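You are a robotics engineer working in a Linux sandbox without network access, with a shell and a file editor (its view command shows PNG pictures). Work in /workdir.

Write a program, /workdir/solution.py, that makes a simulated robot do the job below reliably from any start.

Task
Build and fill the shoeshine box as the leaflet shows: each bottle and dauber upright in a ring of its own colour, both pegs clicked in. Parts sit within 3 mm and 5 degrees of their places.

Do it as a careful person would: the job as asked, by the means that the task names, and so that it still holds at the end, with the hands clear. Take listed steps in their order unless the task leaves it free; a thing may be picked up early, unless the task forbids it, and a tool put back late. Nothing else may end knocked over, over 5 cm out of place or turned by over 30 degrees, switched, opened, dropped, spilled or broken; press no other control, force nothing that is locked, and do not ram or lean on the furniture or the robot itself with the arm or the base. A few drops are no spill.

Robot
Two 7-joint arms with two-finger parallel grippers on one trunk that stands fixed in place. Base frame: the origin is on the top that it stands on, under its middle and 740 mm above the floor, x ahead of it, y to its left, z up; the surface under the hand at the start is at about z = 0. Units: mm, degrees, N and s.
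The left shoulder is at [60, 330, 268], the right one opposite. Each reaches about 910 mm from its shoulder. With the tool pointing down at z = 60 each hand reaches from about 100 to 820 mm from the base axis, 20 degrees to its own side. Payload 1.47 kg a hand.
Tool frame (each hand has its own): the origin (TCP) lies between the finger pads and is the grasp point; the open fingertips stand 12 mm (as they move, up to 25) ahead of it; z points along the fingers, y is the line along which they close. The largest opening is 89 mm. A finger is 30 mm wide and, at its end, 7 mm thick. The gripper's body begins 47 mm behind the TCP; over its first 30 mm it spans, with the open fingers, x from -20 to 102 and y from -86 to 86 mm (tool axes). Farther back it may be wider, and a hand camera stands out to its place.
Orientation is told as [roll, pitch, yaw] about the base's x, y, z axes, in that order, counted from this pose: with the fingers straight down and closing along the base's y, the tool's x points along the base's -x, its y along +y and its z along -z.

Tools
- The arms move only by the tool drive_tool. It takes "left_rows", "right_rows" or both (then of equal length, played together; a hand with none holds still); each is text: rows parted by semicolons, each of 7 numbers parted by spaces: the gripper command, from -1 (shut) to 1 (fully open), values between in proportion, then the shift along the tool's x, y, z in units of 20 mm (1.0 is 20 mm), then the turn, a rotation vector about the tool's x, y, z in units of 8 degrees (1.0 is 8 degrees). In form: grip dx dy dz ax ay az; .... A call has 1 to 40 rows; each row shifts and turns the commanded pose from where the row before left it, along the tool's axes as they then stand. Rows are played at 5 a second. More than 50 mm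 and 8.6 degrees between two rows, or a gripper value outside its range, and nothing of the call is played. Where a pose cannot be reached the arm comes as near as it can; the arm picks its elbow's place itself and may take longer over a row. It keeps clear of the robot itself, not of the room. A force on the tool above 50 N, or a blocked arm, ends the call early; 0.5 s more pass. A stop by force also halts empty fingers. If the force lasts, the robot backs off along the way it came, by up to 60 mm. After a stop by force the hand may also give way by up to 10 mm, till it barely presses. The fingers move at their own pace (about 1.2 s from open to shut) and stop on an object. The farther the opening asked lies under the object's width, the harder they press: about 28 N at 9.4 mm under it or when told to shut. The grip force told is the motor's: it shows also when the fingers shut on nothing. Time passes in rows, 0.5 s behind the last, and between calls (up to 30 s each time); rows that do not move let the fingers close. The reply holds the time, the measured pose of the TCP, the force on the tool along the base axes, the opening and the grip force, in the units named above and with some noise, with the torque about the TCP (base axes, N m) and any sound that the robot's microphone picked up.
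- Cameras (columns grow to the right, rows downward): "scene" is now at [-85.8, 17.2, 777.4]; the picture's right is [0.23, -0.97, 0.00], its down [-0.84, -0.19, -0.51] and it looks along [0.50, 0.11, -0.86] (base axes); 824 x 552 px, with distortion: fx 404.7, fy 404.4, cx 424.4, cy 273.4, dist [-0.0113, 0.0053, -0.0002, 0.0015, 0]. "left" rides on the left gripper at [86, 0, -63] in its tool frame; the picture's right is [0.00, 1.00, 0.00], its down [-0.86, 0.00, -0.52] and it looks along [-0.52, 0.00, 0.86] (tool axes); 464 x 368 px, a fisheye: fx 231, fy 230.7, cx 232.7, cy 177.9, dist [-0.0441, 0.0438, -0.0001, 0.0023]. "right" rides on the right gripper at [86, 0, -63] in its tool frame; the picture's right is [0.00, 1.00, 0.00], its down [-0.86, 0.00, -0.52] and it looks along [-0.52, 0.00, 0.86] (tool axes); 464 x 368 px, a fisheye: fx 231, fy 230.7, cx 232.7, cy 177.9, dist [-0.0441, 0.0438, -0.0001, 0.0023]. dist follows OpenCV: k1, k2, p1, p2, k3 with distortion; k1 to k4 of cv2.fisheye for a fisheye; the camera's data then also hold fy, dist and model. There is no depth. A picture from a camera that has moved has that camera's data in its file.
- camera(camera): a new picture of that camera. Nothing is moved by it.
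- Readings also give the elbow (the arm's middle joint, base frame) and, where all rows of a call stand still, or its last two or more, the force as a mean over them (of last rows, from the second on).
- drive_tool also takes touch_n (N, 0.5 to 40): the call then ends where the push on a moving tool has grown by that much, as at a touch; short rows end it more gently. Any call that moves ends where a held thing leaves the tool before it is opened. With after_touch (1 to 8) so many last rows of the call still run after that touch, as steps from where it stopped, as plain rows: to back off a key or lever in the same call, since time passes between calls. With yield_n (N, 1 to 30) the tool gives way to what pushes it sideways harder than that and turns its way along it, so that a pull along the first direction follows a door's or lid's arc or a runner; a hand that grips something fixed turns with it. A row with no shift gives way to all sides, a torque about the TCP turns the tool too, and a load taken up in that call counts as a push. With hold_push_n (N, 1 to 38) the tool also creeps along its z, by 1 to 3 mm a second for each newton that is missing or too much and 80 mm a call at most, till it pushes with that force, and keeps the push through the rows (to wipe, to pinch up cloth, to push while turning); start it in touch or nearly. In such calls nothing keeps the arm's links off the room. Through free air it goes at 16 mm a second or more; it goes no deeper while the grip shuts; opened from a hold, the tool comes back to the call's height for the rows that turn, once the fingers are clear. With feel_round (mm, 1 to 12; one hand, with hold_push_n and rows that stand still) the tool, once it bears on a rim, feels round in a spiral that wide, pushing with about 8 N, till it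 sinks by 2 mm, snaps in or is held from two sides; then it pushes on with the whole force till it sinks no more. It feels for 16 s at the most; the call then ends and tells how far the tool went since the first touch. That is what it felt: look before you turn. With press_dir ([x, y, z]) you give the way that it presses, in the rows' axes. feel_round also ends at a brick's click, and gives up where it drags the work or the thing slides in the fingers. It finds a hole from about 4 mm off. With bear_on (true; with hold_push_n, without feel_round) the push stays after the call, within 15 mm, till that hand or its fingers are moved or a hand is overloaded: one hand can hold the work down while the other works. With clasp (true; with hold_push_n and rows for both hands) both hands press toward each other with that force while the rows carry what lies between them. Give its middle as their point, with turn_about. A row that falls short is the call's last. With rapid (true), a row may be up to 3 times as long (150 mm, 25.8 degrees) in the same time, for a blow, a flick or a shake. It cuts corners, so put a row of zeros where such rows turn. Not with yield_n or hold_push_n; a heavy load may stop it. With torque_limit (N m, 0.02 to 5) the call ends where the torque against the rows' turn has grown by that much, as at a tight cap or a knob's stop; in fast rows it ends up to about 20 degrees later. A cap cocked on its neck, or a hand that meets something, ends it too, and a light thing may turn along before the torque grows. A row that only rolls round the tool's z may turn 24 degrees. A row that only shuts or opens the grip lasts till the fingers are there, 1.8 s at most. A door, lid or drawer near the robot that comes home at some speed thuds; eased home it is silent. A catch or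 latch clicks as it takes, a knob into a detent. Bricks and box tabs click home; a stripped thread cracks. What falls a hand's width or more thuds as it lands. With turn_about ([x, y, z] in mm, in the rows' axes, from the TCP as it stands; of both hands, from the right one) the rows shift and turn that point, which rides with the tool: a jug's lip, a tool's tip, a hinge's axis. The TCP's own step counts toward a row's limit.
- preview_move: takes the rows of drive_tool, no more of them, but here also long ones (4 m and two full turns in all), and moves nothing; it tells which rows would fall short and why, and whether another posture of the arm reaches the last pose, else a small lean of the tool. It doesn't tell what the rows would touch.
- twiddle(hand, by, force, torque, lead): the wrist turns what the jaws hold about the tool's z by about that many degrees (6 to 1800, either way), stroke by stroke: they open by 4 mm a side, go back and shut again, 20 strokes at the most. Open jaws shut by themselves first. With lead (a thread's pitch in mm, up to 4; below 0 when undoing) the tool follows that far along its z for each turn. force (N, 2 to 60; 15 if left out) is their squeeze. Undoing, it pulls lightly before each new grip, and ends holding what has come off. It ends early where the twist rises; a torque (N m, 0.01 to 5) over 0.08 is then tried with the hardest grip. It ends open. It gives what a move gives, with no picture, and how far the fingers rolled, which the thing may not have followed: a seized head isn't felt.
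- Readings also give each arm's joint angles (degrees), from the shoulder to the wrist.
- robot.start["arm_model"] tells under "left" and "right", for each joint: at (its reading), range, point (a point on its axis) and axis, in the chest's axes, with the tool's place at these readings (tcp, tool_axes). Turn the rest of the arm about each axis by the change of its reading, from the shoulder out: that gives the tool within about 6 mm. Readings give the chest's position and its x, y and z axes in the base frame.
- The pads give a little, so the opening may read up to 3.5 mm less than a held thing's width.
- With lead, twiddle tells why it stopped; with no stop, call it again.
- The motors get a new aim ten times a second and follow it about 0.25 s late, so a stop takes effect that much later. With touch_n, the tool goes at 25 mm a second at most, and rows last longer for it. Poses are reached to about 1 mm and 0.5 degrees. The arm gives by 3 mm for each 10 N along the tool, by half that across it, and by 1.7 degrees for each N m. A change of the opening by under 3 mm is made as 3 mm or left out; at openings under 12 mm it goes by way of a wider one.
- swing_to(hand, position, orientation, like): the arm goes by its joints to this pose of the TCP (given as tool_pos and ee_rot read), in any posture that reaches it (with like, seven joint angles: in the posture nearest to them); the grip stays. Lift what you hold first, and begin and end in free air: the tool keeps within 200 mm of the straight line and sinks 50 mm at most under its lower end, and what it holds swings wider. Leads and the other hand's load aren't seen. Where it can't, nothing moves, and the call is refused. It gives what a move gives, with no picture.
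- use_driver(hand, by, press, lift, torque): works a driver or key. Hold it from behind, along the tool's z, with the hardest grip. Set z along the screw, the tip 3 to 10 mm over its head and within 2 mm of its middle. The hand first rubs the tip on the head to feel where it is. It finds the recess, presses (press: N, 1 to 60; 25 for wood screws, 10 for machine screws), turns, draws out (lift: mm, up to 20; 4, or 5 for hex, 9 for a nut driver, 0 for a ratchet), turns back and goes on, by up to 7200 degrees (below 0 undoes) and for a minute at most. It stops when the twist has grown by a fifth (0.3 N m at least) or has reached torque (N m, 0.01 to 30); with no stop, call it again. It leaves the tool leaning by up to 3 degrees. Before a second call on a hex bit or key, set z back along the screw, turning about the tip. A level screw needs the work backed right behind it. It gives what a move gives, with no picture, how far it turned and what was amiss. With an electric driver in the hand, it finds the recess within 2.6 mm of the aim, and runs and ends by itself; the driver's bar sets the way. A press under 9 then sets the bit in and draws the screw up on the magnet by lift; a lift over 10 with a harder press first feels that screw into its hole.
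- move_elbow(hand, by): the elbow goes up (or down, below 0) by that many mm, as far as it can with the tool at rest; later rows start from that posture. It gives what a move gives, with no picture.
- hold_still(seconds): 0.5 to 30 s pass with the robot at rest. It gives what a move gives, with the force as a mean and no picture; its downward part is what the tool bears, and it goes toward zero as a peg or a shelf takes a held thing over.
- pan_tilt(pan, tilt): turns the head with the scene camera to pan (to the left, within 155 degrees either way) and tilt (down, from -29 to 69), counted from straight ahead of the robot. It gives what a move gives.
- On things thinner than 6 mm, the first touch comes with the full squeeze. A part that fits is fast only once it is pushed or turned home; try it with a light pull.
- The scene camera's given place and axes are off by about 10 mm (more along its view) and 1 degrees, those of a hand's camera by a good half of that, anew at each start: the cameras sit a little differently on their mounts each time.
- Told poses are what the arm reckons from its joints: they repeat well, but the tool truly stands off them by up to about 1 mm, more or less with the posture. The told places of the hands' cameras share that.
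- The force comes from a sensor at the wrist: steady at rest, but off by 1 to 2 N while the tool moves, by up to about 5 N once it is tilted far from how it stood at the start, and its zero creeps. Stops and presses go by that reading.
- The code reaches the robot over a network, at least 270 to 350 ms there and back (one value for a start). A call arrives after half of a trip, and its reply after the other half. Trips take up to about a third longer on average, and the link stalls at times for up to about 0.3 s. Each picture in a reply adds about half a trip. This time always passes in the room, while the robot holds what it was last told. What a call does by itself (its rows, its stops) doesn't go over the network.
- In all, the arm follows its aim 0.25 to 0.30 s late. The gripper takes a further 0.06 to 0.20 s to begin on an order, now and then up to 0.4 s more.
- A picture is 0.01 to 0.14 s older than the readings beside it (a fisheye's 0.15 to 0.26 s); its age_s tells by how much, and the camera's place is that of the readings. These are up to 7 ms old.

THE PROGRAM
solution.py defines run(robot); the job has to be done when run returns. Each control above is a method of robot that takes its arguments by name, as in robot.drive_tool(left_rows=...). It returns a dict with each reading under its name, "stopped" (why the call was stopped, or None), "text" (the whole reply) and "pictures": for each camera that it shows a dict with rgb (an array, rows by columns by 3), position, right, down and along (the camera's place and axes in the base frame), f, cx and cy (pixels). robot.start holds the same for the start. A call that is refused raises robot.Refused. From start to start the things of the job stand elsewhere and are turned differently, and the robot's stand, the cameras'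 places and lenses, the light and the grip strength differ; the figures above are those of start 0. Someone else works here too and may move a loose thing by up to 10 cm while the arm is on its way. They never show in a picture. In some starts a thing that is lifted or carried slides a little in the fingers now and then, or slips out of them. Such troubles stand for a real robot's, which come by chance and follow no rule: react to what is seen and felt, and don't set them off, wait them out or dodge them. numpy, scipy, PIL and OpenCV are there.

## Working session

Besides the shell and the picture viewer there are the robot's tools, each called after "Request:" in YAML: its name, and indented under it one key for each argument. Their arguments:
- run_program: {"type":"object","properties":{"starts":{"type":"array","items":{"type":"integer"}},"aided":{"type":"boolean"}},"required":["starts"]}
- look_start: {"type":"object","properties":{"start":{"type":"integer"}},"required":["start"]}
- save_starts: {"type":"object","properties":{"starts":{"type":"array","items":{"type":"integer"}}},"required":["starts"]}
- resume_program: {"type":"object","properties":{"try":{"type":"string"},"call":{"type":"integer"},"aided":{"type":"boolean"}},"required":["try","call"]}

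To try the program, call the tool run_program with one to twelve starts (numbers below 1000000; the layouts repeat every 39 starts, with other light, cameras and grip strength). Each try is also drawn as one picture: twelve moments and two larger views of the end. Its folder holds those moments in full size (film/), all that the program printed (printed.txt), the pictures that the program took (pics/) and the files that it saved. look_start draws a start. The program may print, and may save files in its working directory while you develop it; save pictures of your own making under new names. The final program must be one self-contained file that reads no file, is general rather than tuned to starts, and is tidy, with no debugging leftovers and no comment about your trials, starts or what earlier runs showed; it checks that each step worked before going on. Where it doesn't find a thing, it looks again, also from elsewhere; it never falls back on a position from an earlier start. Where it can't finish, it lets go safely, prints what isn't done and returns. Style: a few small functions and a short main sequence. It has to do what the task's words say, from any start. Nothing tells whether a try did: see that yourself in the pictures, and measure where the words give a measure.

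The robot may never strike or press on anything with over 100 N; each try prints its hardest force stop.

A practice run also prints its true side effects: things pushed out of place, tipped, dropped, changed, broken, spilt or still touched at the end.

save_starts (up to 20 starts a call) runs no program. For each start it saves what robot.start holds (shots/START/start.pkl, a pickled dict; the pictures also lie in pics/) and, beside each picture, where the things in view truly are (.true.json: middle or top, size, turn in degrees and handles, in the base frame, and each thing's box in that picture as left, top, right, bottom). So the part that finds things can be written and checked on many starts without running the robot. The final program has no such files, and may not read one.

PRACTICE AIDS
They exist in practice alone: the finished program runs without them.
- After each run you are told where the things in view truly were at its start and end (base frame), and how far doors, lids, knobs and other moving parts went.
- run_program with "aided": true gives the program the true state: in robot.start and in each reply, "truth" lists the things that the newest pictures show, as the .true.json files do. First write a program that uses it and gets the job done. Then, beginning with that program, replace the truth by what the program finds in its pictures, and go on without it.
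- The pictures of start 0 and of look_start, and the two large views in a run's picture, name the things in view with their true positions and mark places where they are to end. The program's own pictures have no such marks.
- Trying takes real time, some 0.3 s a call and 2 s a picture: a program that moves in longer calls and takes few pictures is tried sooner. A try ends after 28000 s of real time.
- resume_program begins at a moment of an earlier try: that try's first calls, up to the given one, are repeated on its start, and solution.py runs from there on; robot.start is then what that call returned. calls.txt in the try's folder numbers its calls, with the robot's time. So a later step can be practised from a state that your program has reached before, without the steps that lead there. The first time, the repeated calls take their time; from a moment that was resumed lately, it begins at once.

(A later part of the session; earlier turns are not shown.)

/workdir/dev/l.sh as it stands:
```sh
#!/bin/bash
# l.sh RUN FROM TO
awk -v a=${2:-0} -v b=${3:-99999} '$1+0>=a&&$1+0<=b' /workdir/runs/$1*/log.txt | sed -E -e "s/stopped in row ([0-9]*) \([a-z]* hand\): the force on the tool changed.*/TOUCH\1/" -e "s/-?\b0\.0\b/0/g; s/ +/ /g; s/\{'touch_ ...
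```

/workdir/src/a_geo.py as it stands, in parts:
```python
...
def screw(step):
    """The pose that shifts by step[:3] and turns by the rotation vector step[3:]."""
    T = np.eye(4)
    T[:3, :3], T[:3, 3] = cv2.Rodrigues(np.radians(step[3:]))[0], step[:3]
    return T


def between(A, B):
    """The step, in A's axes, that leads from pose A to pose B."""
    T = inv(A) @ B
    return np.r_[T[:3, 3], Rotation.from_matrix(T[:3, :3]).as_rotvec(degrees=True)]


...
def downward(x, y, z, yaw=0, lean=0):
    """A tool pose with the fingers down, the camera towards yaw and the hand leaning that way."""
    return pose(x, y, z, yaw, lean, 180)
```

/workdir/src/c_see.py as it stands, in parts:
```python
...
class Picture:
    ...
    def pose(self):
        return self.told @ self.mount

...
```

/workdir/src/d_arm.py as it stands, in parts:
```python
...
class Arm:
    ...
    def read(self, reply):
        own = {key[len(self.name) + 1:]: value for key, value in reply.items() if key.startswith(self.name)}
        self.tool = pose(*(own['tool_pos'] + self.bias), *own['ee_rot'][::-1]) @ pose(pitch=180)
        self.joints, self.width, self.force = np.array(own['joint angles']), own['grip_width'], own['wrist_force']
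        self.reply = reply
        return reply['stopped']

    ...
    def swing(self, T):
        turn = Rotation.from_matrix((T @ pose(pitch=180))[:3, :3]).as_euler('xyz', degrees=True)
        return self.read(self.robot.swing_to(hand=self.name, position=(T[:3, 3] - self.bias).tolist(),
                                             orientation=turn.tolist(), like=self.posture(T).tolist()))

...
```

Request:
run_program:
  starts: [0,12]
  aided: true

```text
start 0: the program ran to its end; ended at 979 s after 619 calls; force stops 0; side effects: none; picture: runs/018_start0/film.png
truly, at the start (base frame, mm): shoeshine frame middle [387.0, 82.0, 75.0], turned -164.0 degrees; side board middle [240.0, -240.0, 31.0], turned -90.0 degrees; side board middle [290.0, -240.0, 31.0], turned -90.0 degrees; cream bottle middle [145.0, 219.0, 44.0], turned -123.0 degrees; cream dauber middle [81.0, 419.0, 43.0], turned -116.0 degrees; cream bottle middle [262.0, 592.0, 44.0], turned -174.0 degrees; cream dauber middle [210.0, 396.0, 43.0], turned -168.0 degrees; cream bottle middle [261.0, 484.0, 44.0], turned -58.0 degrees; cream dauber middle [319.0, 260.0, 43.0], turned 26.0 degrees; cream bottle middle [233.0, 239.0, 44.0], turned 123.0 degrees; cream dauber middle [143.0, 45.0, 43.0], turned 85.0 degrees; hole plate middle [469.0, 362.0, 16.0], turned -93.0 degrees; top bar middle [344.0, -236.0, 19.0], turned -94.0 degrees; footrest middle [463.0, -163.0, 14.0], turned -80.0 degrees; lock peg middle [692.0, -164.0, 21.0], turned 108.0 degrees; lock peg middle [606.0, -193.0, 21.0], turned 79.0 degrees
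truly, at the end (base frame, mm): shoeshine frame middle [400.0, 85.0, 75.0], turned -162.0 degrees; side board middle [379.0, 149.0, 38.0], turned -162.0 degrees; side board middle [422.0, 20.0, 38.0], turned -162.0 degrees; cream bottle middle [491.0, 85.0, 57.0], turned 134.0 degrees; cream dauber middle [471.0, 143.0, 56.0], turned -82.0 degrees; cream bottle middle [436.0, 68.0, 57.0], turned 114.0 degrees; cream dauber middle [416.0, 128.0, 56.0], turned 120.0 degrees; cream bottle middle [380.0, 51.0, 57.0], turned 171.0 degrees; cream dauber middle [360.0, 109.0, 56.0], turned -1.0 degrees; cream bottle middle [325.0, 32.0, 57.0], turned 171.0 degrees; cream dauber middle [305.0, 91.0, 56.0], turned 178.0 degrees; hole plate middle [399.0, 85.0, 54.0], turned -162.0 degrees; top bar middle [400.0, 85.0, 146.0], turned -162.0 degrees; footrest middle [480.0, -163.0, 14.0], turned -82.0 degrees; lock peg middle [527.0, 127.0, 143.0], turned 142.0 degrees; lock peg middle [273.0, 43.0, 153.0], turned 121.0 degrees
peg: it has been moved
peg: it has been moved
peg: it has been moved
rest: the fingers missed it
rest: the fingers missed it
rest: the fingers missed it
rest: the fingers missed it
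rest: the fingers missed it
rest: the fingers missed it
rest: the fingers missed it
rest: the fingers missed it
rest: the fingers missed it
rest: the fingers missed it

start 12: the program crashed; ended at 279 s after 163 calls; force stops 0; side effects: shine side is still touched; picture: runs/018_start12/film.png
truly, at the start (base frame, mm): shoeshine frame middle [365.0, 28.0, 75.0], turned 99.0 degrees; side board middle [190.0, -340.0, 31.0], turned -90.0 degrees; side board middle [240.0, -340.0, 31.0], turned -90.0 degrees; cream bottle middle [217.0, 350.0, 44.0], turned -113.0 degrees; cream dauber middle [163.0, 19.0, 43.0], turned -105.0 degrees; cream bottle middle [165.0, 343.0, 44.0], turned 70.0 degrees; cream dauber middle [256.0, 253.0, 43.0], turned 36.0 degrees; cream bottle middle [197.0, 443.0, 44.0], turned -40.0 degrees; cream dauber middle [69.0, 167.0, 43.0], turned 113.0 degrees; cream bottle middle [80.0, 76.0, 44.0], turned 9.0 degrees; cream dauber middle [318.0, 446.0, 43.0], turned 95.0 degrees; hole plate middle [458.0, 316.0, 16.0], turned -157.0 degrees; top bar middle [300.0, -418.0, 19.0], turned -93.0 degrees; footrest middle [476.0, -295.0, 14.0], turned 180.0 degrees; lock peg middle [427.0, -381.0, 21.0], turned 83.0 degrees; lock peg middle [627.0, -339.0, 21.0], turned 114.0 degrees
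truly, at the end (base frame, mm): shoeshine frame middle [385.0, 47.0, 75.0], turned 97.0 degrees; side board middle [434.0, 53.0, 100.0], turned -80.0 degrees; side board middle [318.0, 38.0, 38.0], turned -83.0 degrees; cream bottle middle [217.0, 350.0, 44.0], turned -113.0 degrees; cream dauber middle [163.0, 19.0, 43.0], turned -105.0 degrees; cream bottle middle [165.0, 343.0, 44.0], turned 70.0 degrees; cream dauber middle [256.0, 253.0, 43.0], turned 36.0 degrees; cream bottle middle [197.0, 443.0, 44.0], turned -40.0 degrees; cream dauber middle [69.0, 167.0, 43.0], turned 113.0 degrees; cream bottle middle [80.0, 76.0, 44.0], turned 9.0 degrees; cream dauber middle [318.0, 446.0, 43.0], turned 95.0 degrees; hole plate middle [458.0, 316.0, 16.0], turned -157.0 degrees; top bar middle [301.0, -469.0, 19.0], turned -93.0 degrees; footrest middle [476.0, -295.0, 14.0], turned 180.0 degrees; lock peg middle [427.0, -381.0, 21.0], turned 83.0 degrees; lock peg middle [627.0, -339.0, 21.0], turned 114.0 degrees
board: the hand fell short
board: out of reach
board: out of reach
Traceback (most recent call last):
  File "<string>", line 63, in run
  File "/workdir/src/f_job.py", line 191, in run
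    job.build(kind)
    ~~~~~~~~~^^^^^^
  File "/workdir/src/f_job.py", line 184, in build
    self.put(arm, thing)
    ~~~~~~~~^^^^^^^^^^^^
  File "<string>", line 46, in g
  File "/workdir/src/f_job.py", line 163, in put
    self.insert(arm, thing, base, seat)
    ~~~~~~~~~~~^^^^^^^^^^^^^^^^^^^^^^^^
  File "/workdir/src/f_job.py", line 156, in insert
    raise Failed('it does not go in')
<run_path>.Failed: it does not go in
```

```bash
cd /workdir; grep END runs/018*/log.txt | cut -c1-200; W=130 dev/l.sh 018_start0 48 110 | grep -v "fit1 board.*err"; echo; W=130 dev/l.sh 018_start12 38 135 | grep -v "fit1 board.*err"
```

```text
runs/018_start0/log.txt:END 619 real 1025 {'drive_tool': array([395.  , 687.01]), 'swing_to': array([ 68.  , 126.07]), 'preview_move': array([46.  , 19.54]), 'camera': array([110. , 169.1])}
runs/018_start12/log.txt:END 163 real 292 {'swing_to': array([25.  , 55.31]), 'preview_move': array([9.  , 7.81]), 'drive_tool': array([ 98.  , 166.42]), 'camera': array([31.  , 48.22])}
 50 fit1 frame [-0.2 0.2 0.2 0 0 -0.1] q0.66 err[0.6 0.9 0.2] 0.3
 52 r t6 z119.3 F [-0.2 0.3 -0.8] M [-0.04, -0.04, 0.01] w 8.0 
 54 fit1 frame [0.1 -0.4 0.3 0 0 0] q0.63 err[0.8 0.6 0.6] 0.3
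 57 settle x3 [-0.5 -0.2 -0.2 0.1 0 -0.4]
 58 r t5 z110.3 F [-0.4 0.3 -0.9] M [-0.04, -0.01, 0.02] w 8.0 TOUCH6
 61 fit1 frame [1.3 -0.3 0.2 0 0 0.3] q0.59 err[1.1 0.7 0.7] -0.4
 64 settle x3 [-0.4 0.1 0.2 0.3 0.2 -0.3]
 65 r t5 z110.3 F [-1.3 -0.4 0.2] M [-0.06, 0.03, 0.07] w 8.0 TOUCH6
 68 fit1 frame [1.0 -0.2 -0.2 0 0 0.3] q0.66 err[1.0 0.8 0.5] -0.1
 71 settle x3 [-0.1 0 0.3 0 0.1 -0.1]
 72 r t5 z110.7 F [-0.1 -0.4 0.1] M [-0.08, 0.12, 0.06] w 8.0 TOUCH5
 75 fit1 frame [1.8 -0.1 0.2 0 0 0.5] q0.63 err[0.8 0.2 0.8] 0.4
 78 settle x3 [0.2 0.3 0.4 0 -0.3 0]
 79 r t5 z109.0 F [-0.3 0.1 -0.9] M [0.01, 0.04, 0.04] w 8.0 TOUCH6
 82 fit1 frame [0.8 -0.1 -0.1 0 0 0.3] q0.63 err[0.6 0.3 0.7] -0.3
 85 settle x3 [0.3 -0.4 -0.3 0 0.2 0.1]
 86 r t5 z109.6 F [-1.2 -0.5 -0.7] M [-0.03, -0.01, 0.1] w 8.0 TOUCH6
 89 fit1 frame [1.7 -0.5 -0.2 0 0 0.3] q0.67 err[0.4 0.4 0.5] 0
 92 settle x3 [-0.4 0.6 0 0 0.1 0]
 93 r t5 z110.0 F [-0.2 0.1 -0.6] M [0.04, -0.08, 0.03] w 8.0 TOUCH6
 96 fit1 frame [1.5 0 0 0 0 0.4] q0.61 err[0.7 0.9 0.5] 0.4
 99 settle x3 [-0.2 0.4 -0.2 0 0.1 -0.3]
 100 r t5 z111.5 F [-0.8 0 -0.4] M [-0.02, -0.04, 0] w 8.0 TOUCH5
 103 fit1 frame [2.5 -1.1 0.2 0 0 0.3] q0.64 err[0.5 0.6 0.7] -0.3
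 106 settle x3 [-0.4 0.9 0.8 0.1 0 0.3]
 107 r t5 z63.0 F [0.8 -0.4 3.1] M [-0.09, 0.1, 0.09] w 8.0 
 108 fingers 16 -> 16.0 
109 take right board [240.9 -239.2 57.0] yaw90 lean0

 42 fit2 board [-0.2 0 -0.5 0 0 0] q0.95 err[2.1 -0.2 -1.1] 0.1
 43 r t5 z96.7 F [-0.3 0.1 -0.3] M [-0.01, -0.05, 0] w 23.7 
43 take FAILED the hand fell short
43 take right board [242.1 -342.3 60.5] yaw90 lean-30
 51 fit2 board [0.3 0 -0.5 0 0 -0.1] q0.99 err[0.7 0.2 -2.1] 0
 52 r t5 z59.5 F [-0.6 0.1 0.1] M [-0.02, -0.09, -0.04] w 23.7 
 53 fingers 0 -> 8.0 
54 put right board
 59 fit1 frame [-0.5 -0.2 0 0 0 0.2] q0.53 err[1.5 0.4 0] 0.7
 61 r t6 z125.4 F [-0.3 0.1 -0.8] M [0, -0.04, -0.01] w 8.0 
 63 fit1 frame [-0.2 0.2 0.7 0 0 -0.1] q0.76 err[1.3 0.2 0.8] 0.5
 66 settle x3 [-0.3 -0.1 0.2 0.3 0.3 0.2]
 67 r t5 z68.9 F [-1.1 2.3 0.5] M [-0.1, -0.09, -0.02] w 8.0 
 68 fingers 16 -> 16.0 
69 take right board [191.3 -342.1 61.6] yaw90 lean-30
 72 right hand would fall short: row 9, 10 (row 9: the arm would meet the robot's body; short by 27.0 mm and 0 degrees; no clear p
72 take FAILED out of reach
72 take right board [191.3 -337.9 61.6] yaw-90 lean-30
 74 right hand would fall short: row 8, 9, 10 (row 8: the arm would meet the robot's body; short by 32.0 mm and 0 degrees; no clea
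74 take FAILED out of reach
74 take right board [191.3 -370.3 59.1] yaw90 lean-15
 80 fit2 board [-0.4 0.2 -0.3 0 0 0.1] q0.91 err[0.6 -0.9 -1.0] 0.1
 81 r t5 z57.0 F [0 -0.1 0] M [-0.01, -0.01, 0] w 24.0 
 82 fingers 0 -> 8.0 
83 put right board
 88 fit1 frame [-0.6 0.3 -0.8 0 0 0] q0.65 err[1.0 -0.4 0] -0.4
 90 r t6 z121.4 F [0.1 0 -0.2] M [-0.04, -0.01, 0] w 8.0 
 92 fit1 frame [-0.4 -0.6 -0.1 0 0 0] q0.55 err[1.7 -0.7 0] -0.5
 95 settle x3 [0.2 -0.5 0.2 0 0 0]
 96 r t5 z107.4 F [-0.3 -2.1 -0.7] M [-0.23, -0.09, 0.02] w 8.0 TOUCH8
 97 r t10 z104.5 F [-0.3 -0.8 -0.3] M [-0.2, -0.06, -0.03] w 8.0 TOUCH4
 100 fit1 frame [1.1 -0.6 0.3 0 0 0.4] q0.54 err[2.1 -0.4 0.2] -0.1
 103 settle x3 [-0.3 -0.7 0.5 0.1 0.1 0.1]
 104 r t5 z107.1 F [0.5 -0.8 -1.8] M [-0.16, -0.09, -0.05] w 8.0 TOUCH8
 105 r t10 z101.7 F [2.1 -1.0 -0.8] M [-0.17, -0.14, -0.09] w 8.0 TOUCH5
 108 fit1 frame [0.7 -2.0 -0.1 0 0 0.7] q0.43 err[8.0 0.6 0.2] 0.6
 111 settle x3 [0 0.3 0 0 0.2 -0.1]
 112 r t5 z117.7 F [0.6 -2.6 -1.6] M [-0.22, -0.05, -0.02] w 8.0 TOUCH4
 115 fit1 frame [1.4 1.7 -0.1 0 0 0.3] q0.40 err[8.1 0.7 0.1] -0.2
 118 settle x3 [0.2 -0.3 0.7 -0.3 0.2 0.1]
 119 r t5 z117.4 F [0 -1.9 -0.6] M [-0.1, -0.1, -0.05] w 8.0 TOUCH4
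 122 fit1 frame [1.0 -0.1 0.3 0 0 0.1] q0.31 err[13.9 1.7 0.4] -1.1
 125 settle x3 [0.6 -0.9 -0.3 0.1 -0.5 0]
 126 r t5 z113.2 F [-0.8 1.5 0.3] M [-0.02, -0.09, -0.02] w 8.0 TOUCH6
 129 fit1 frame [-0.3 -1.9 0.1 0 0 -0.1] q0.34 err[-5.2 -1.3 0.5] -0.2
 132 settle x3 [0.2 -0.4 -0.1 0.2 -0.1 -0.2]
 133 r t5 z115.9 F [0.4 -2.0 -0.4] M [0, -0.08, -0.08] w 8.0 TOUCH6
```

```bash
cd /workdir; cat > solution.py <<'E'
exec(open('/workdir/dev/lib.py').read())
def run(robot):
    A=Arm(robot,'right',-1); f=lambda v:' '.join('%5.2f'%x for x in v)
    def rows(*steps): A.read(robot.drive_tool(right_rows='; '.join('1 '+' '.join('%.5f'%v for v in np.divide(s,[20,20,20,8,8,8])) for s in steps)))
    A.swing(downward(400,-200,280,20)); rows([0]*6); rows(*[[0]*6]*5); C=A.tool.copy()
    def do(tag,*steps):
        nonlocal C
        rows(*steps)
        for s in steps: C=C@screw(np.array(s,float))
        print(tag.ljust(8),f(between(C,A.tool)))
    for s in([0,15,0,0,0,0],[0,-15,0,0,0,0],[0,0,30,0,0,0],[0,0,-30,0,0,0],[0,0,0,0,0,6]):
        do('big',s,s); do(' wait',[0]*6); do(' wait',*[[0]*6]*6)
    for k in(1,0,5):
        for d in(.3,.3,.3,.3,-.3,-.3,-.3,-.3): s=np.zeros(6); s[k]=d*(.5 if k==5 else 1); do('%d %.1f'%(k,d),s)
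E
```

```text
(no output)
```

Request:
run_program:
  starts: [0]

```text
start 0: the program ran to its end; ended at 54 s after 42 calls; force stops 0; side effects: none; picture: runs/019_start0/film.png
truly, at the start (base frame, mm): shoeshine frame middle [387.0, 82.0, 75.0], turned -164.0 degrees; side board middle [240.0, -240.0, 31.0], turned -90.0 degrees; side board middle [290.0, -240.0, 31.0], turned -90.0 degrees; cream bottle middle [145.0, 219.0, 44.0], turned -123.0 degrees; cream dauber middle [81.0, 419.0, 43.0], turned -116.0 degrees; cream bottle middle [262.0, 592.0, 44.0], turned -174.0 degrees; cream dauber middle [210.0, 396.0, 43.0], turned -168.0 degrees; cream bottle middle [261.0, 484.0, 44.0], turned -58.0 degrees; cream dauber middle [319.0, 260.0, 43.0], turned 26.0 degrees; cream bottle middle [233.0, 239.0, 44.0], turned 123.0 degrees; cream dauber middle [143.0, 45.0, 43.0], turned 85.0 degrees; hole plate middle [469.0, 362.0, 16.0], turned -93.0 degrees; top bar middle [344.0, -236.0, 19.0], turned -94.0 degrees; footrest middle [463.0, -163.0, 14.0], turned -80.0 degrees; lock peg middle [692.0, -164.0, 21.0], turned 108.0 degrees; lock peg middle [606.0, -193.0, 21.0], turned 79.0 degrees
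truly, at the end (base frame, mm): shoeshine frame middle [387.0, 82.0, 75.0], turned -164.0 degrees; side board middle [240.0, -240.0, 31.0], turned -90.0 degrees; side board middle [290.0, -240.0, 31.0], turned -90.0 degrees; cream bottle middle [145.0, 219.0, 44.0], turned -123.0 degrees; cream dauber middle [81.0, 419.0, 43.0], turned -116.0 degrees; cream bottle middle [262.0, 592.0, 44.0], turned -174.0 degrees; cream dauber middle [210.0, 396.0, 43.0], turned -168.0 degrees; cream bottle middle [261.0, 484.0, 44.0], turned -58.0 degrees; cream dauber middle [319.0, 260.0, 43.0], turned 26.0 degrees; cream bottle middle [233.0, 239.0, 44.0], turned 123.0 degrees; cream dauber middle [143.0, 45.0, 43.0], turned 85.0 degrees; hole plate middle [469.0, 362.0, 16.0], turned -93.0 degrees; top bar middle [344.0, -236.0, 19.0], turned -94.0 degrees; footrest middle [463.0, -163.0, 14.0], turned -80.0 degrees; lock peg middle [692.0, -164.0, 21.0], turned 108.0 degrees; lock peg middle [606.0, -193.0, 21.0], turned 79.0 degrees
big       0.00 -0.33  0.30  0.10 -0.00  0.10
 wait    -0.03 -0.55  0.20  0.00  0.00  0.00
 wait    -0.03 -0.55  0.20  0.00  0.00  0.00
big      -0.44  0.05  0.10  0.00  0.00  0.00
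 wait    -0.36  0.40  0.10  0.00  0.00  0.00
 wait    -0.36  0.40  0.10  0.00  0.00  0.00
big       0.25  0.27  0.30  0.00 -0.10 -0.00
 wait    -0.25  0.19  0.40  0.00  0.00  0.00
 wait    -0.25  0.19  0.40  0.00  0.00  0.00
big      -0.55  0.33  0.40 -0.00  0.20  0.00
 wait    -0.51  0.24  0.20  0.00  0.00  0.00
 wait    -0.55  0.33  0.20  0.00  0.00  0.00
big      -0.45  0.34  0.40  0.12 -0.04 -0.00
 wait    -0.37  0.45  0.40  0.12 -0.04 -0.10
 wait    -0.37  0.45  0.40  0.12 -0.04 -0.10
1 0.3    -0.37  0.15  0.40  0.12 -0.04 -0.10
1 0.3    -0.37 -0.15  0.40  0.12 -0.04 -0.10
1 0.3    -0.21  0.58  0.31  0.12 -0.04 -0.10
1 0.3    -0.19  0.19  0.31  0.12 -0.04 -0.10
1 -0.3   -0.19  0.49  0.31  0.12 -0.04 -0.10
1 -0.3   -0.37 -0.15  0.10  0.12 -0.04 -0.10
1 -0.3   -0.28  0.27  0.10  0.12 -0.04 -0.10
1 -0.3   -0.28  0.57  0.10  0.12 -0.04 -0.10
0 0.3    -0.58  0.57  0.10  0.12 -0.04 -0.10
0 0.3     0.24  0.52  0.40  0.12 -0.04 -0.10
0 0.3    -0.16  0.51  0.30  0.12 -0.04 -0.10
0 0.3    -0.46  0.51  0.30  0.12 -0.04 -0.10
0 -0.3   -0.16  0.51  0.30  0.12 -0.04 -0.10
0 -0.3    0.14  0.51  0.30  0.12 -0.04 -0.10
0 -0.3    0.44  0.51  0.30  0.12 -0.04 -0.10
0 -0.3   -0.45  0.34  0.40  0.12 -0.04 -0.10
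5 0.3    -0.35  0.35  0.50  0.12 -0.04 -0.25
5 0.3    -0.35  0.35  0.50  0.12 -0.04 -0.40
5 0.3    -0.35  0.36  0.50  0.12 -0.05 -0.05
5 0.3    -0.35  0.36  0.50  0.12 -0.05 -0.20
5 -0.3   -0.35  0.36  0.50  0.12 -0.05 -0.05
5 -0.3   -0.35  0.35  0.50  0.12 -0.05  0.10
5 -0.3   -0.35  0.35  0.50  0.12 -0.04 -0.25
5 -0.3   -0.35  0.35  0.50  0.12 -0.04 -0.10
```

```bash
cd /workdir; cat > solution.py <<'E'
exec(open('/workdir/dev/lib.py').read())
def run(robot):
    A=Arm(robot,'right',-1); f=lambda v:' '.join('%5.2f'%x for x in v); out=open('o.txt','w')
    def rows(*steps,**k): A.read(robot.drive_tool(right_rows='; '.join('1 '+' '.join('%.5f'%v for v in np.divide(s,[20,20,20,8,8,8])) for s in steps),**k))
    A.swing(downward(500,-100,200,65)); rows([0]*6); rows(*[[0]*6]*3); C=A.tool.copy()
    def show(tag):
        print(tag.ljust(8),f(between(C,A.tool)),' base',f((A.tool-C)[:3,3]),file=out)
    c=0
    for k,u in((1,.25),(5,.125)):
        for d in[u]*12+[-u]*12:
            s=np.zeros(6); s[k]=d; c+=d; rows(s); show('%d %.2f'%(k,c))
    for d in[.25]*6:
        c+=d; rows([0,d,0,0,0,0],touch_n=5); show('t %.2f'%c)
    for c in np.arange(0,2,.25):
        try: A.swing(C@pose(0,c,0,c/2)); A.read(robot.hold_still(seconds=.6)); show('s %.2f'%c)
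        except robot.Refused as e: print(e,file=out)
E
```

```text
(no output)
```

Request:
run_program:
  starts: [0]
  aided: true

```text
start 0: the program ran to its end; ended at 83 s after 73 calls; force stops 0; side effects: none; picture: runs/020_start0/film.png
truly, at the start (base frame, mm): shoeshine frame middle [387.0, 82.0, 75.0], turned -164.0 degrees; side board middle [240.0, -240.0, 31.0], turned -90.0 degrees; side board middle [290.0, -240.0, 31.0], turned -90.0 degrees; cream bottle middle [145.0, 219.0, 44.0], turned -123.0 degrees; cream dauber middle [81.0, 419.0, 43.0], turned -116.0 degrees; cream bottle middle [262.0, 592.0, 44.0], turned -174.0 degrees; cream dauber middle [210.0, 396.0, 43.0], turned -168.0 degrees; cream bottle middle [261.0, 484.0, 44.0], turned -58.0 degrees; cream dauber middle [319.0, 260.0, 43.0], turned 26.0 degrees; cream bottle middle [233.0, 239.0, 44.0], turned 123.0 degrees; cream dauber middle [143.0, 45.0, 43.0], turned 85.0 degrees; hole plate middle [469.0, 362.0, 16.0], turned -93.0 degrees; top bar middle [344.0, -236.0, 19.0], turned -94.0 degrees; footrest middle [463.0, -163.0, 14.0], turned -80.0 degrees; lock peg middle [692.0, -164.0, 21.0], turned 108.0 degrees; lock peg middle [606.0, -193.0, 21.0], turned 79.0 degrees
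truly, at the end (base frame, mm): shoeshine frame middle [387.0, 82.0, 75.0], turned -164.0 degrees; side board middle [240.0, -240.0, 31.0], turned -90.0 degrees; side board middle [290.0, -240.0, 31.0], turned -90.0 degrees; cream bottle middle [145.0, 219.0, 44.0], turned -123.0 degrees; cream bottle middle [262.0, 592.0, 44.0], turned -174.0 degrees; cream dauber middle [210.0, 396.0, 43.0], turned -168.0 degrees; cream bottle middle [261.0, 484.0, 44.0], turned -58.0 degrees; cream dauber middle [319.0, 260.0, 43.0], turned 26.0 degrees; cream bottle middle [233.0, 239.0, 44.0], turned 123.0 degrees; cream dauber middle [143.0, 45.0, 43.0], turned 85.0 degrees; hole plate middle [469.0, 362.0, 16.0], turned -93.0 degrees; top bar middle [344.0, -236.0, 19.0], turned -94.0 degrees; footrest middle [463.0, -163.0, 14.0], turned -80.0 degrees; lock peg middle [692.0, -164.0, 21.0], turned 108.0 degrees; lock peg middle [606.0, -193.0, 21.0], turned 79.0 degrees; leaflet middle [675.0, 99.0, 133.0], turned -91.0 degrees
```

```bash
cd /workdir; cat runs/020*/o.txt | sed 's/-0\.00/ 0.00/g' | awk '{k=$3" "$4" "$5" "$8; if(k!=p) print; p=k}'
```

```text
1 0.25    0.00  0.00  0.00  0.00  0.10  0.00  base  0.00  0.00  0.00
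1 1.50   -0.22  1.42 -0.10  0.10  0.00  0.00  base  1.20 -0.80  0.10
1 1.75   -0.13  1.38 -0.20  0.00  0.10  0.00  base  1.20 -0.70  0.20
1 1.00    0.36 -0.17  0.10  0.00  0.10  0.00  base  0.00  0.40 -0.10
1 0.75    0.22  0.01  0.20  0.00  0.00  0.00  base  0.10  0.20 -0.20
5 0.38    0.22  0.01  0.20  0.00  0.00  0.50  base  0.10  0.20 -0.20
5 0.88    0.18 -0.08  0.30  0.00  0.00  1.00  base  0.00  0.20 -0.30
5 1.12    0.27 -0.13  0.30  0.00  0.00  1.00  base  0.00  0.30 -0.30
5 1.25    0.18 -0.08  0.20  0.00  0.00  1.00  base  0.00  0.20 -0.20
5 1.38    0.22  0.01  0.30  0.00  0.01  1.50  base  0.10  0.20 -0.30
5 1.50    0.18 -0.08  0.30  0.00  0.01  1.50  base  0.00  0.20 -0.30
5 1.38    0.22  0.01  0.30  0.00  0.01  1.50  base  0.10  0.20 -0.30
5 1.25    0.18 -0.08  0.30  0.00  0.01  1.50  base  0.00  0.20 -0.30
5 1.12    0.22  0.01  0.30  0.00  0.01  1.50  base  0.10  0.20 -0.30
5 1.00    0.22  0.01  0.30  0.00  0.00  1.00  base  0.10  0.20 -0.30
5 0.62    0.18 -0.08  0.30  0.00  0.00  1.00  base  0.00  0.20 -0.30
5 0.50    0.18 -0.08  0.40  0.00  0.00  0.50  base  0.00  0.20 -0.40
5 0.38    0.22  0.01  0.40  0.00  0.00  0.50  base  0.10  0.20 -0.40
5 0.00    0.22  0.01  0.40  0.00  0.00  0.00  base  0.10  0.20 -0.40
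t 1.50   -0.30  1.25  0.50  0.10  0.00  0.00  base  1.00 -0.80 -0.50
s 0.00    0.14 -0.17  0.50  0.00  0.00  0.00  base -0.10  0.20 -0.50
s 0.75    0.01  1.21  0.30  0.00  0.00  0.50  base  1.10 -0.50 -0.30
s 1.75    0.01  1.21  0.40  0.00  0.00  1.00  base  1.10 -0.50 -0.40
```

```bash
cd /workdir; cat > solution.py <<'E'
exec(open('/workdir/dev/lib.py').read())
def run(robot):
    A=Arm(robot,'right',-1); f=lambda v:' '.join('%5.2f'%x for x in v); out=open('o.txt','w')
    def do(tag,*steps,**k):
        nonlocal C
        A.read(robot.drive_tool(right_rows='; '.join('1 '+' '.join('%.5f'%v for v in np.divide(s,[20,20,20,8,8,8])) for s in steps),**k))
        for s in steps: C=C@screw(np.array(s,float))
        if tag: print(tag.ljust(12),f(between(C,A.tool)),file=out)
    for C in downward(500,-100,240,65),downward(330,130,240,-20):
        A.swing(C); do('swing',[0]*6)
        for i in range(6):
            do('',[.25,.35,0,0,0,.12]); do('down %d'%i,*[[0,0,3,0,0,0]]*3,touch_n=5); do('up' if i<2 else '',*[[0,0,-9,0,0,0]])
        for y in(30,-30):
            do('side %d'%y,*[[0,y/2,0,0,0,0]]*2); do('down',*[[0,0,3,0,0,0]]*3,touch_n=5); do('down',*[[0,0,3,0,0,0]]*3,touch_n=5); do('',*[[0,0,-18,0,0,0]])
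        for y in(12,-12):
            do('yaw %d'%y,*[[0,0,0,0,0,y/2]]*2); do('down',*[[0,0,3,0,0,0]]*3,touch_n=5); do('',*[[0,0,-9,0,0,0]])
E
```

```text
(no output)
```

Request:
run_program:
  starts: [0]
  aided: true

```text
start 0: the program ran to its end; ended at 88 s after 68 calls; force stops 0; side effects: none; picture: runs/021_start0/film.png
truly, at the start (base frame, mm): shoeshine frame middle [387.0, 82.0, 75.0], turned -164.0 degrees; side board middle [240.0, -240.0, 31.0], turned -90.0 degrees; side board middle [290.0, -240.0, 31.0], turned -90.0 degrees; cream bottle middle [145.0, 219.0, 44.0], turned -123.0 degrees; cream dauber middle [81.0, 419.0, 43.0], turned -116.0 degrees; cream bottle middle [262.0, 592.0, 44.0], turned -174.0 degrees; cream dauber middle [210.0, 396.0, 43.0], turned -168.0 degrees; cream bottle middle [261.0, 484.0, 44.0], turned -58.0 degrees; cream dauber middle [319.0, 260.0, 43.0], turned 26.0 degrees; cream bottle middle [233.0, 239.0, 44.0], turned 123.0 degrees; cream dauber middle [143.0, 45.0, 43.0], turned 85.0 degrees; hole plate middle [469.0, 362.0, 16.0], turned -93.0 degrees; top bar middle [344.0, -236.0, 19.0], turned -94.0 degrees; footrest middle [463.0, -163.0, 14.0], turned -80.0 degrees; lock peg middle [692.0, -164.0, 21.0], turned 108.0 degrees; lock peg middle [606.0, -193.0, 21.0], turned 79.0 degrees
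truly, at the end (base frame, mm): shoeshine frame middle [387.0, 82.0, 75.0], turned -164.0 degrees; side board middle [240.0, -240.0, 31.0], turned -90.0 degrees; side board middle [290.0, -240.0, 31.0], turned -90.0 degrees; cream bottle middle [145.0, 219.0, 44.0], turned -123.0 degrees; cream dauber middle [81.0, 419.0, 43.0], turned -116.0 degrees; cream bottle middle [262.0, 592.0, 44.0], turned -174.0 degrees; cream dauber middle [210.0, 396.0, 43.0], turned -168.0 degrees; cream bottle middle [261.0, 484.0, 44.0], turned -58.0 degrees; cream dauber middle [319.0, 260.0, 43.0], turned 26.0 degrees; cream bottle middle [233.0, 239.0, 44.0], turned 123.0 degrees; cream dauber middle [143.0, 45.0, 43.0], turned 85.0 degrees; hole plate middle [469.0, 362.0, 16.0], turned -93.0 degrees; top bar middle [344.0, -236.0, 19.0], turned -94.0 degrees; footrest middle [463.0, -163.0, 14.0], turned -80.0 degrees; lock peg middle [692.0, -164.0, 21.0], turned 108.0 degrees; lock peg middle [606.0, -193.0, 21.0], turned 79.0 degrees
```

```bash
cd /workdir; cat runs/021*/o.txt | sed 's/-0\.00/ 0.00/g'
```

```text
swing        -0.05  0.13 -0.10  0.30  0.00  0.00
down 0       -0.21 -0.26  0.20  0.30  0.00 -0.12
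up           -0.26 -0.13  0.20  0.30  0.00 -0.12
down 1        0.19  0.30 -0.30  0.30  0.00 -0.34
up           -0.25 -0.16 -0.20  0.20  0.00 -0.34
down 2        0.20  0.27 -0.50  0.20  0.00  0.04
down 3       -0.06  0.37  0.00  0.30  0.00  0.02
down 4       -0.05  0.56 -0.20  0.30  0.00 -0.10
down 5       -0.12  0.57  0.00  0.20  0.00 -0.22
side 30      -0.52  0.40  0.30  0.40 -0.10 -0.22
down         -0.29 -0.05  0.10  0.30  0.00 -0.32
down         -0.24  0.04  0.40  0.30  0.00 -0.32
side -30     -0.35  0.79  0.60  0.20  0.00 -0.32
down         -0.43  0.39 -0.10  0.30  0.00 -0.22
down         -0.30  0.43  0.70  0.30 -0.10 -0.32
yaw 12       -0.46  0.81  0.30  0.30  0.00 -0.12
down         -0.58  0.65  0.30  0.30  0.00 -0.22
yaw -12      -0.30  0.43 -0.30  0.20  0.00 -0.12
down         -0.66  0.61 -0.40  0.30  0.00 -0.02
swing         0.18 -0.38  0.00 -0.10  0.10 -0.10
down 0       -0.23  0.28  0.00 -0.10  0.10 -0.22
up           -0.28  0.73 -0.10  0.00  0.10 -0.22
down 1       -0.46 -0.29  0.40 -0.10  0.10  0.16
up           -0.57  0.28 -0.50  0.00  0.10  0.16
down 2       -0.29  0.49  0.30 -0.10  0.10  0.04
down 3       -0.63  0.17  0.00 -0.10  0.10 -0.08
down 4       -0.79 -0.21  0.20 -0.10  0.10 -0.20
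down 5       -0.31  0.24  0.50 -0.10  0.10  0.18
side 30      -0.37  0.62  0.30  0.00  0.10  0.18
down         -0.45  0.12  0.30 -0.10  0.10  0.18
down         -0.52 -0.07  0.20 -0.10  0.10  0.18
side -30     -0.19  0.29 -0.20 -0.10  0.10  0.18
down         -0.47  0.40  0.20 -0.10  0.10  0.18
down         -0.16  0.07  0.10 -0.10  0.10  0.18
yaw 12       -0.01  0.50  0.00 -0.10  0.10  0.18
down         -0.57  0.38  0.20 -0.10  0.10 -0.02
yaw -12       0.06  0.10  0.20 -0.10  0.10 -0.12
down         -0.16  0.07  0.50 -0.10  0.10 -0.02
```

```bash
cd /workdir && ls && wc -l src/*.py dev/*.py
```

```text
dev
pics
runs
shots
solution.py
src
start0
truth.py
v
   49 src/a_geo.py
  146 src/b_shapes.py
  222 src/c_see.py
  145 src/d_arm.py
   55 src/e_plan.py
  192 src/f_job.py
   26 dev/base.py
    4 dev/d8.py
  161 dev/ef.py
    5 dev/g.py
   21 dev/lay.py
   12 dev/ld.py
   34 dev/lib.py
   10 dev/m1.py
   20 dev/m2.py
   21 dev/m3.py
   18 dev/m4.py
   19 dev/m5.py
   51 dev/models.py
   70 dev/mv.py
   31 dev/p1.py
    7 dev/r1.py
   64 dev/run.py
   14 dev/s1.py
   19 dev/s2.py
   17 dev/s3.py
   27 dev/s4.py
   18 dev/s5.py
   34 dev/s6.py
   18 dev/s7.py
    5 dev/sub.py
   34 dev/survey0.py
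   23 dev/t.py
 1592 total
```

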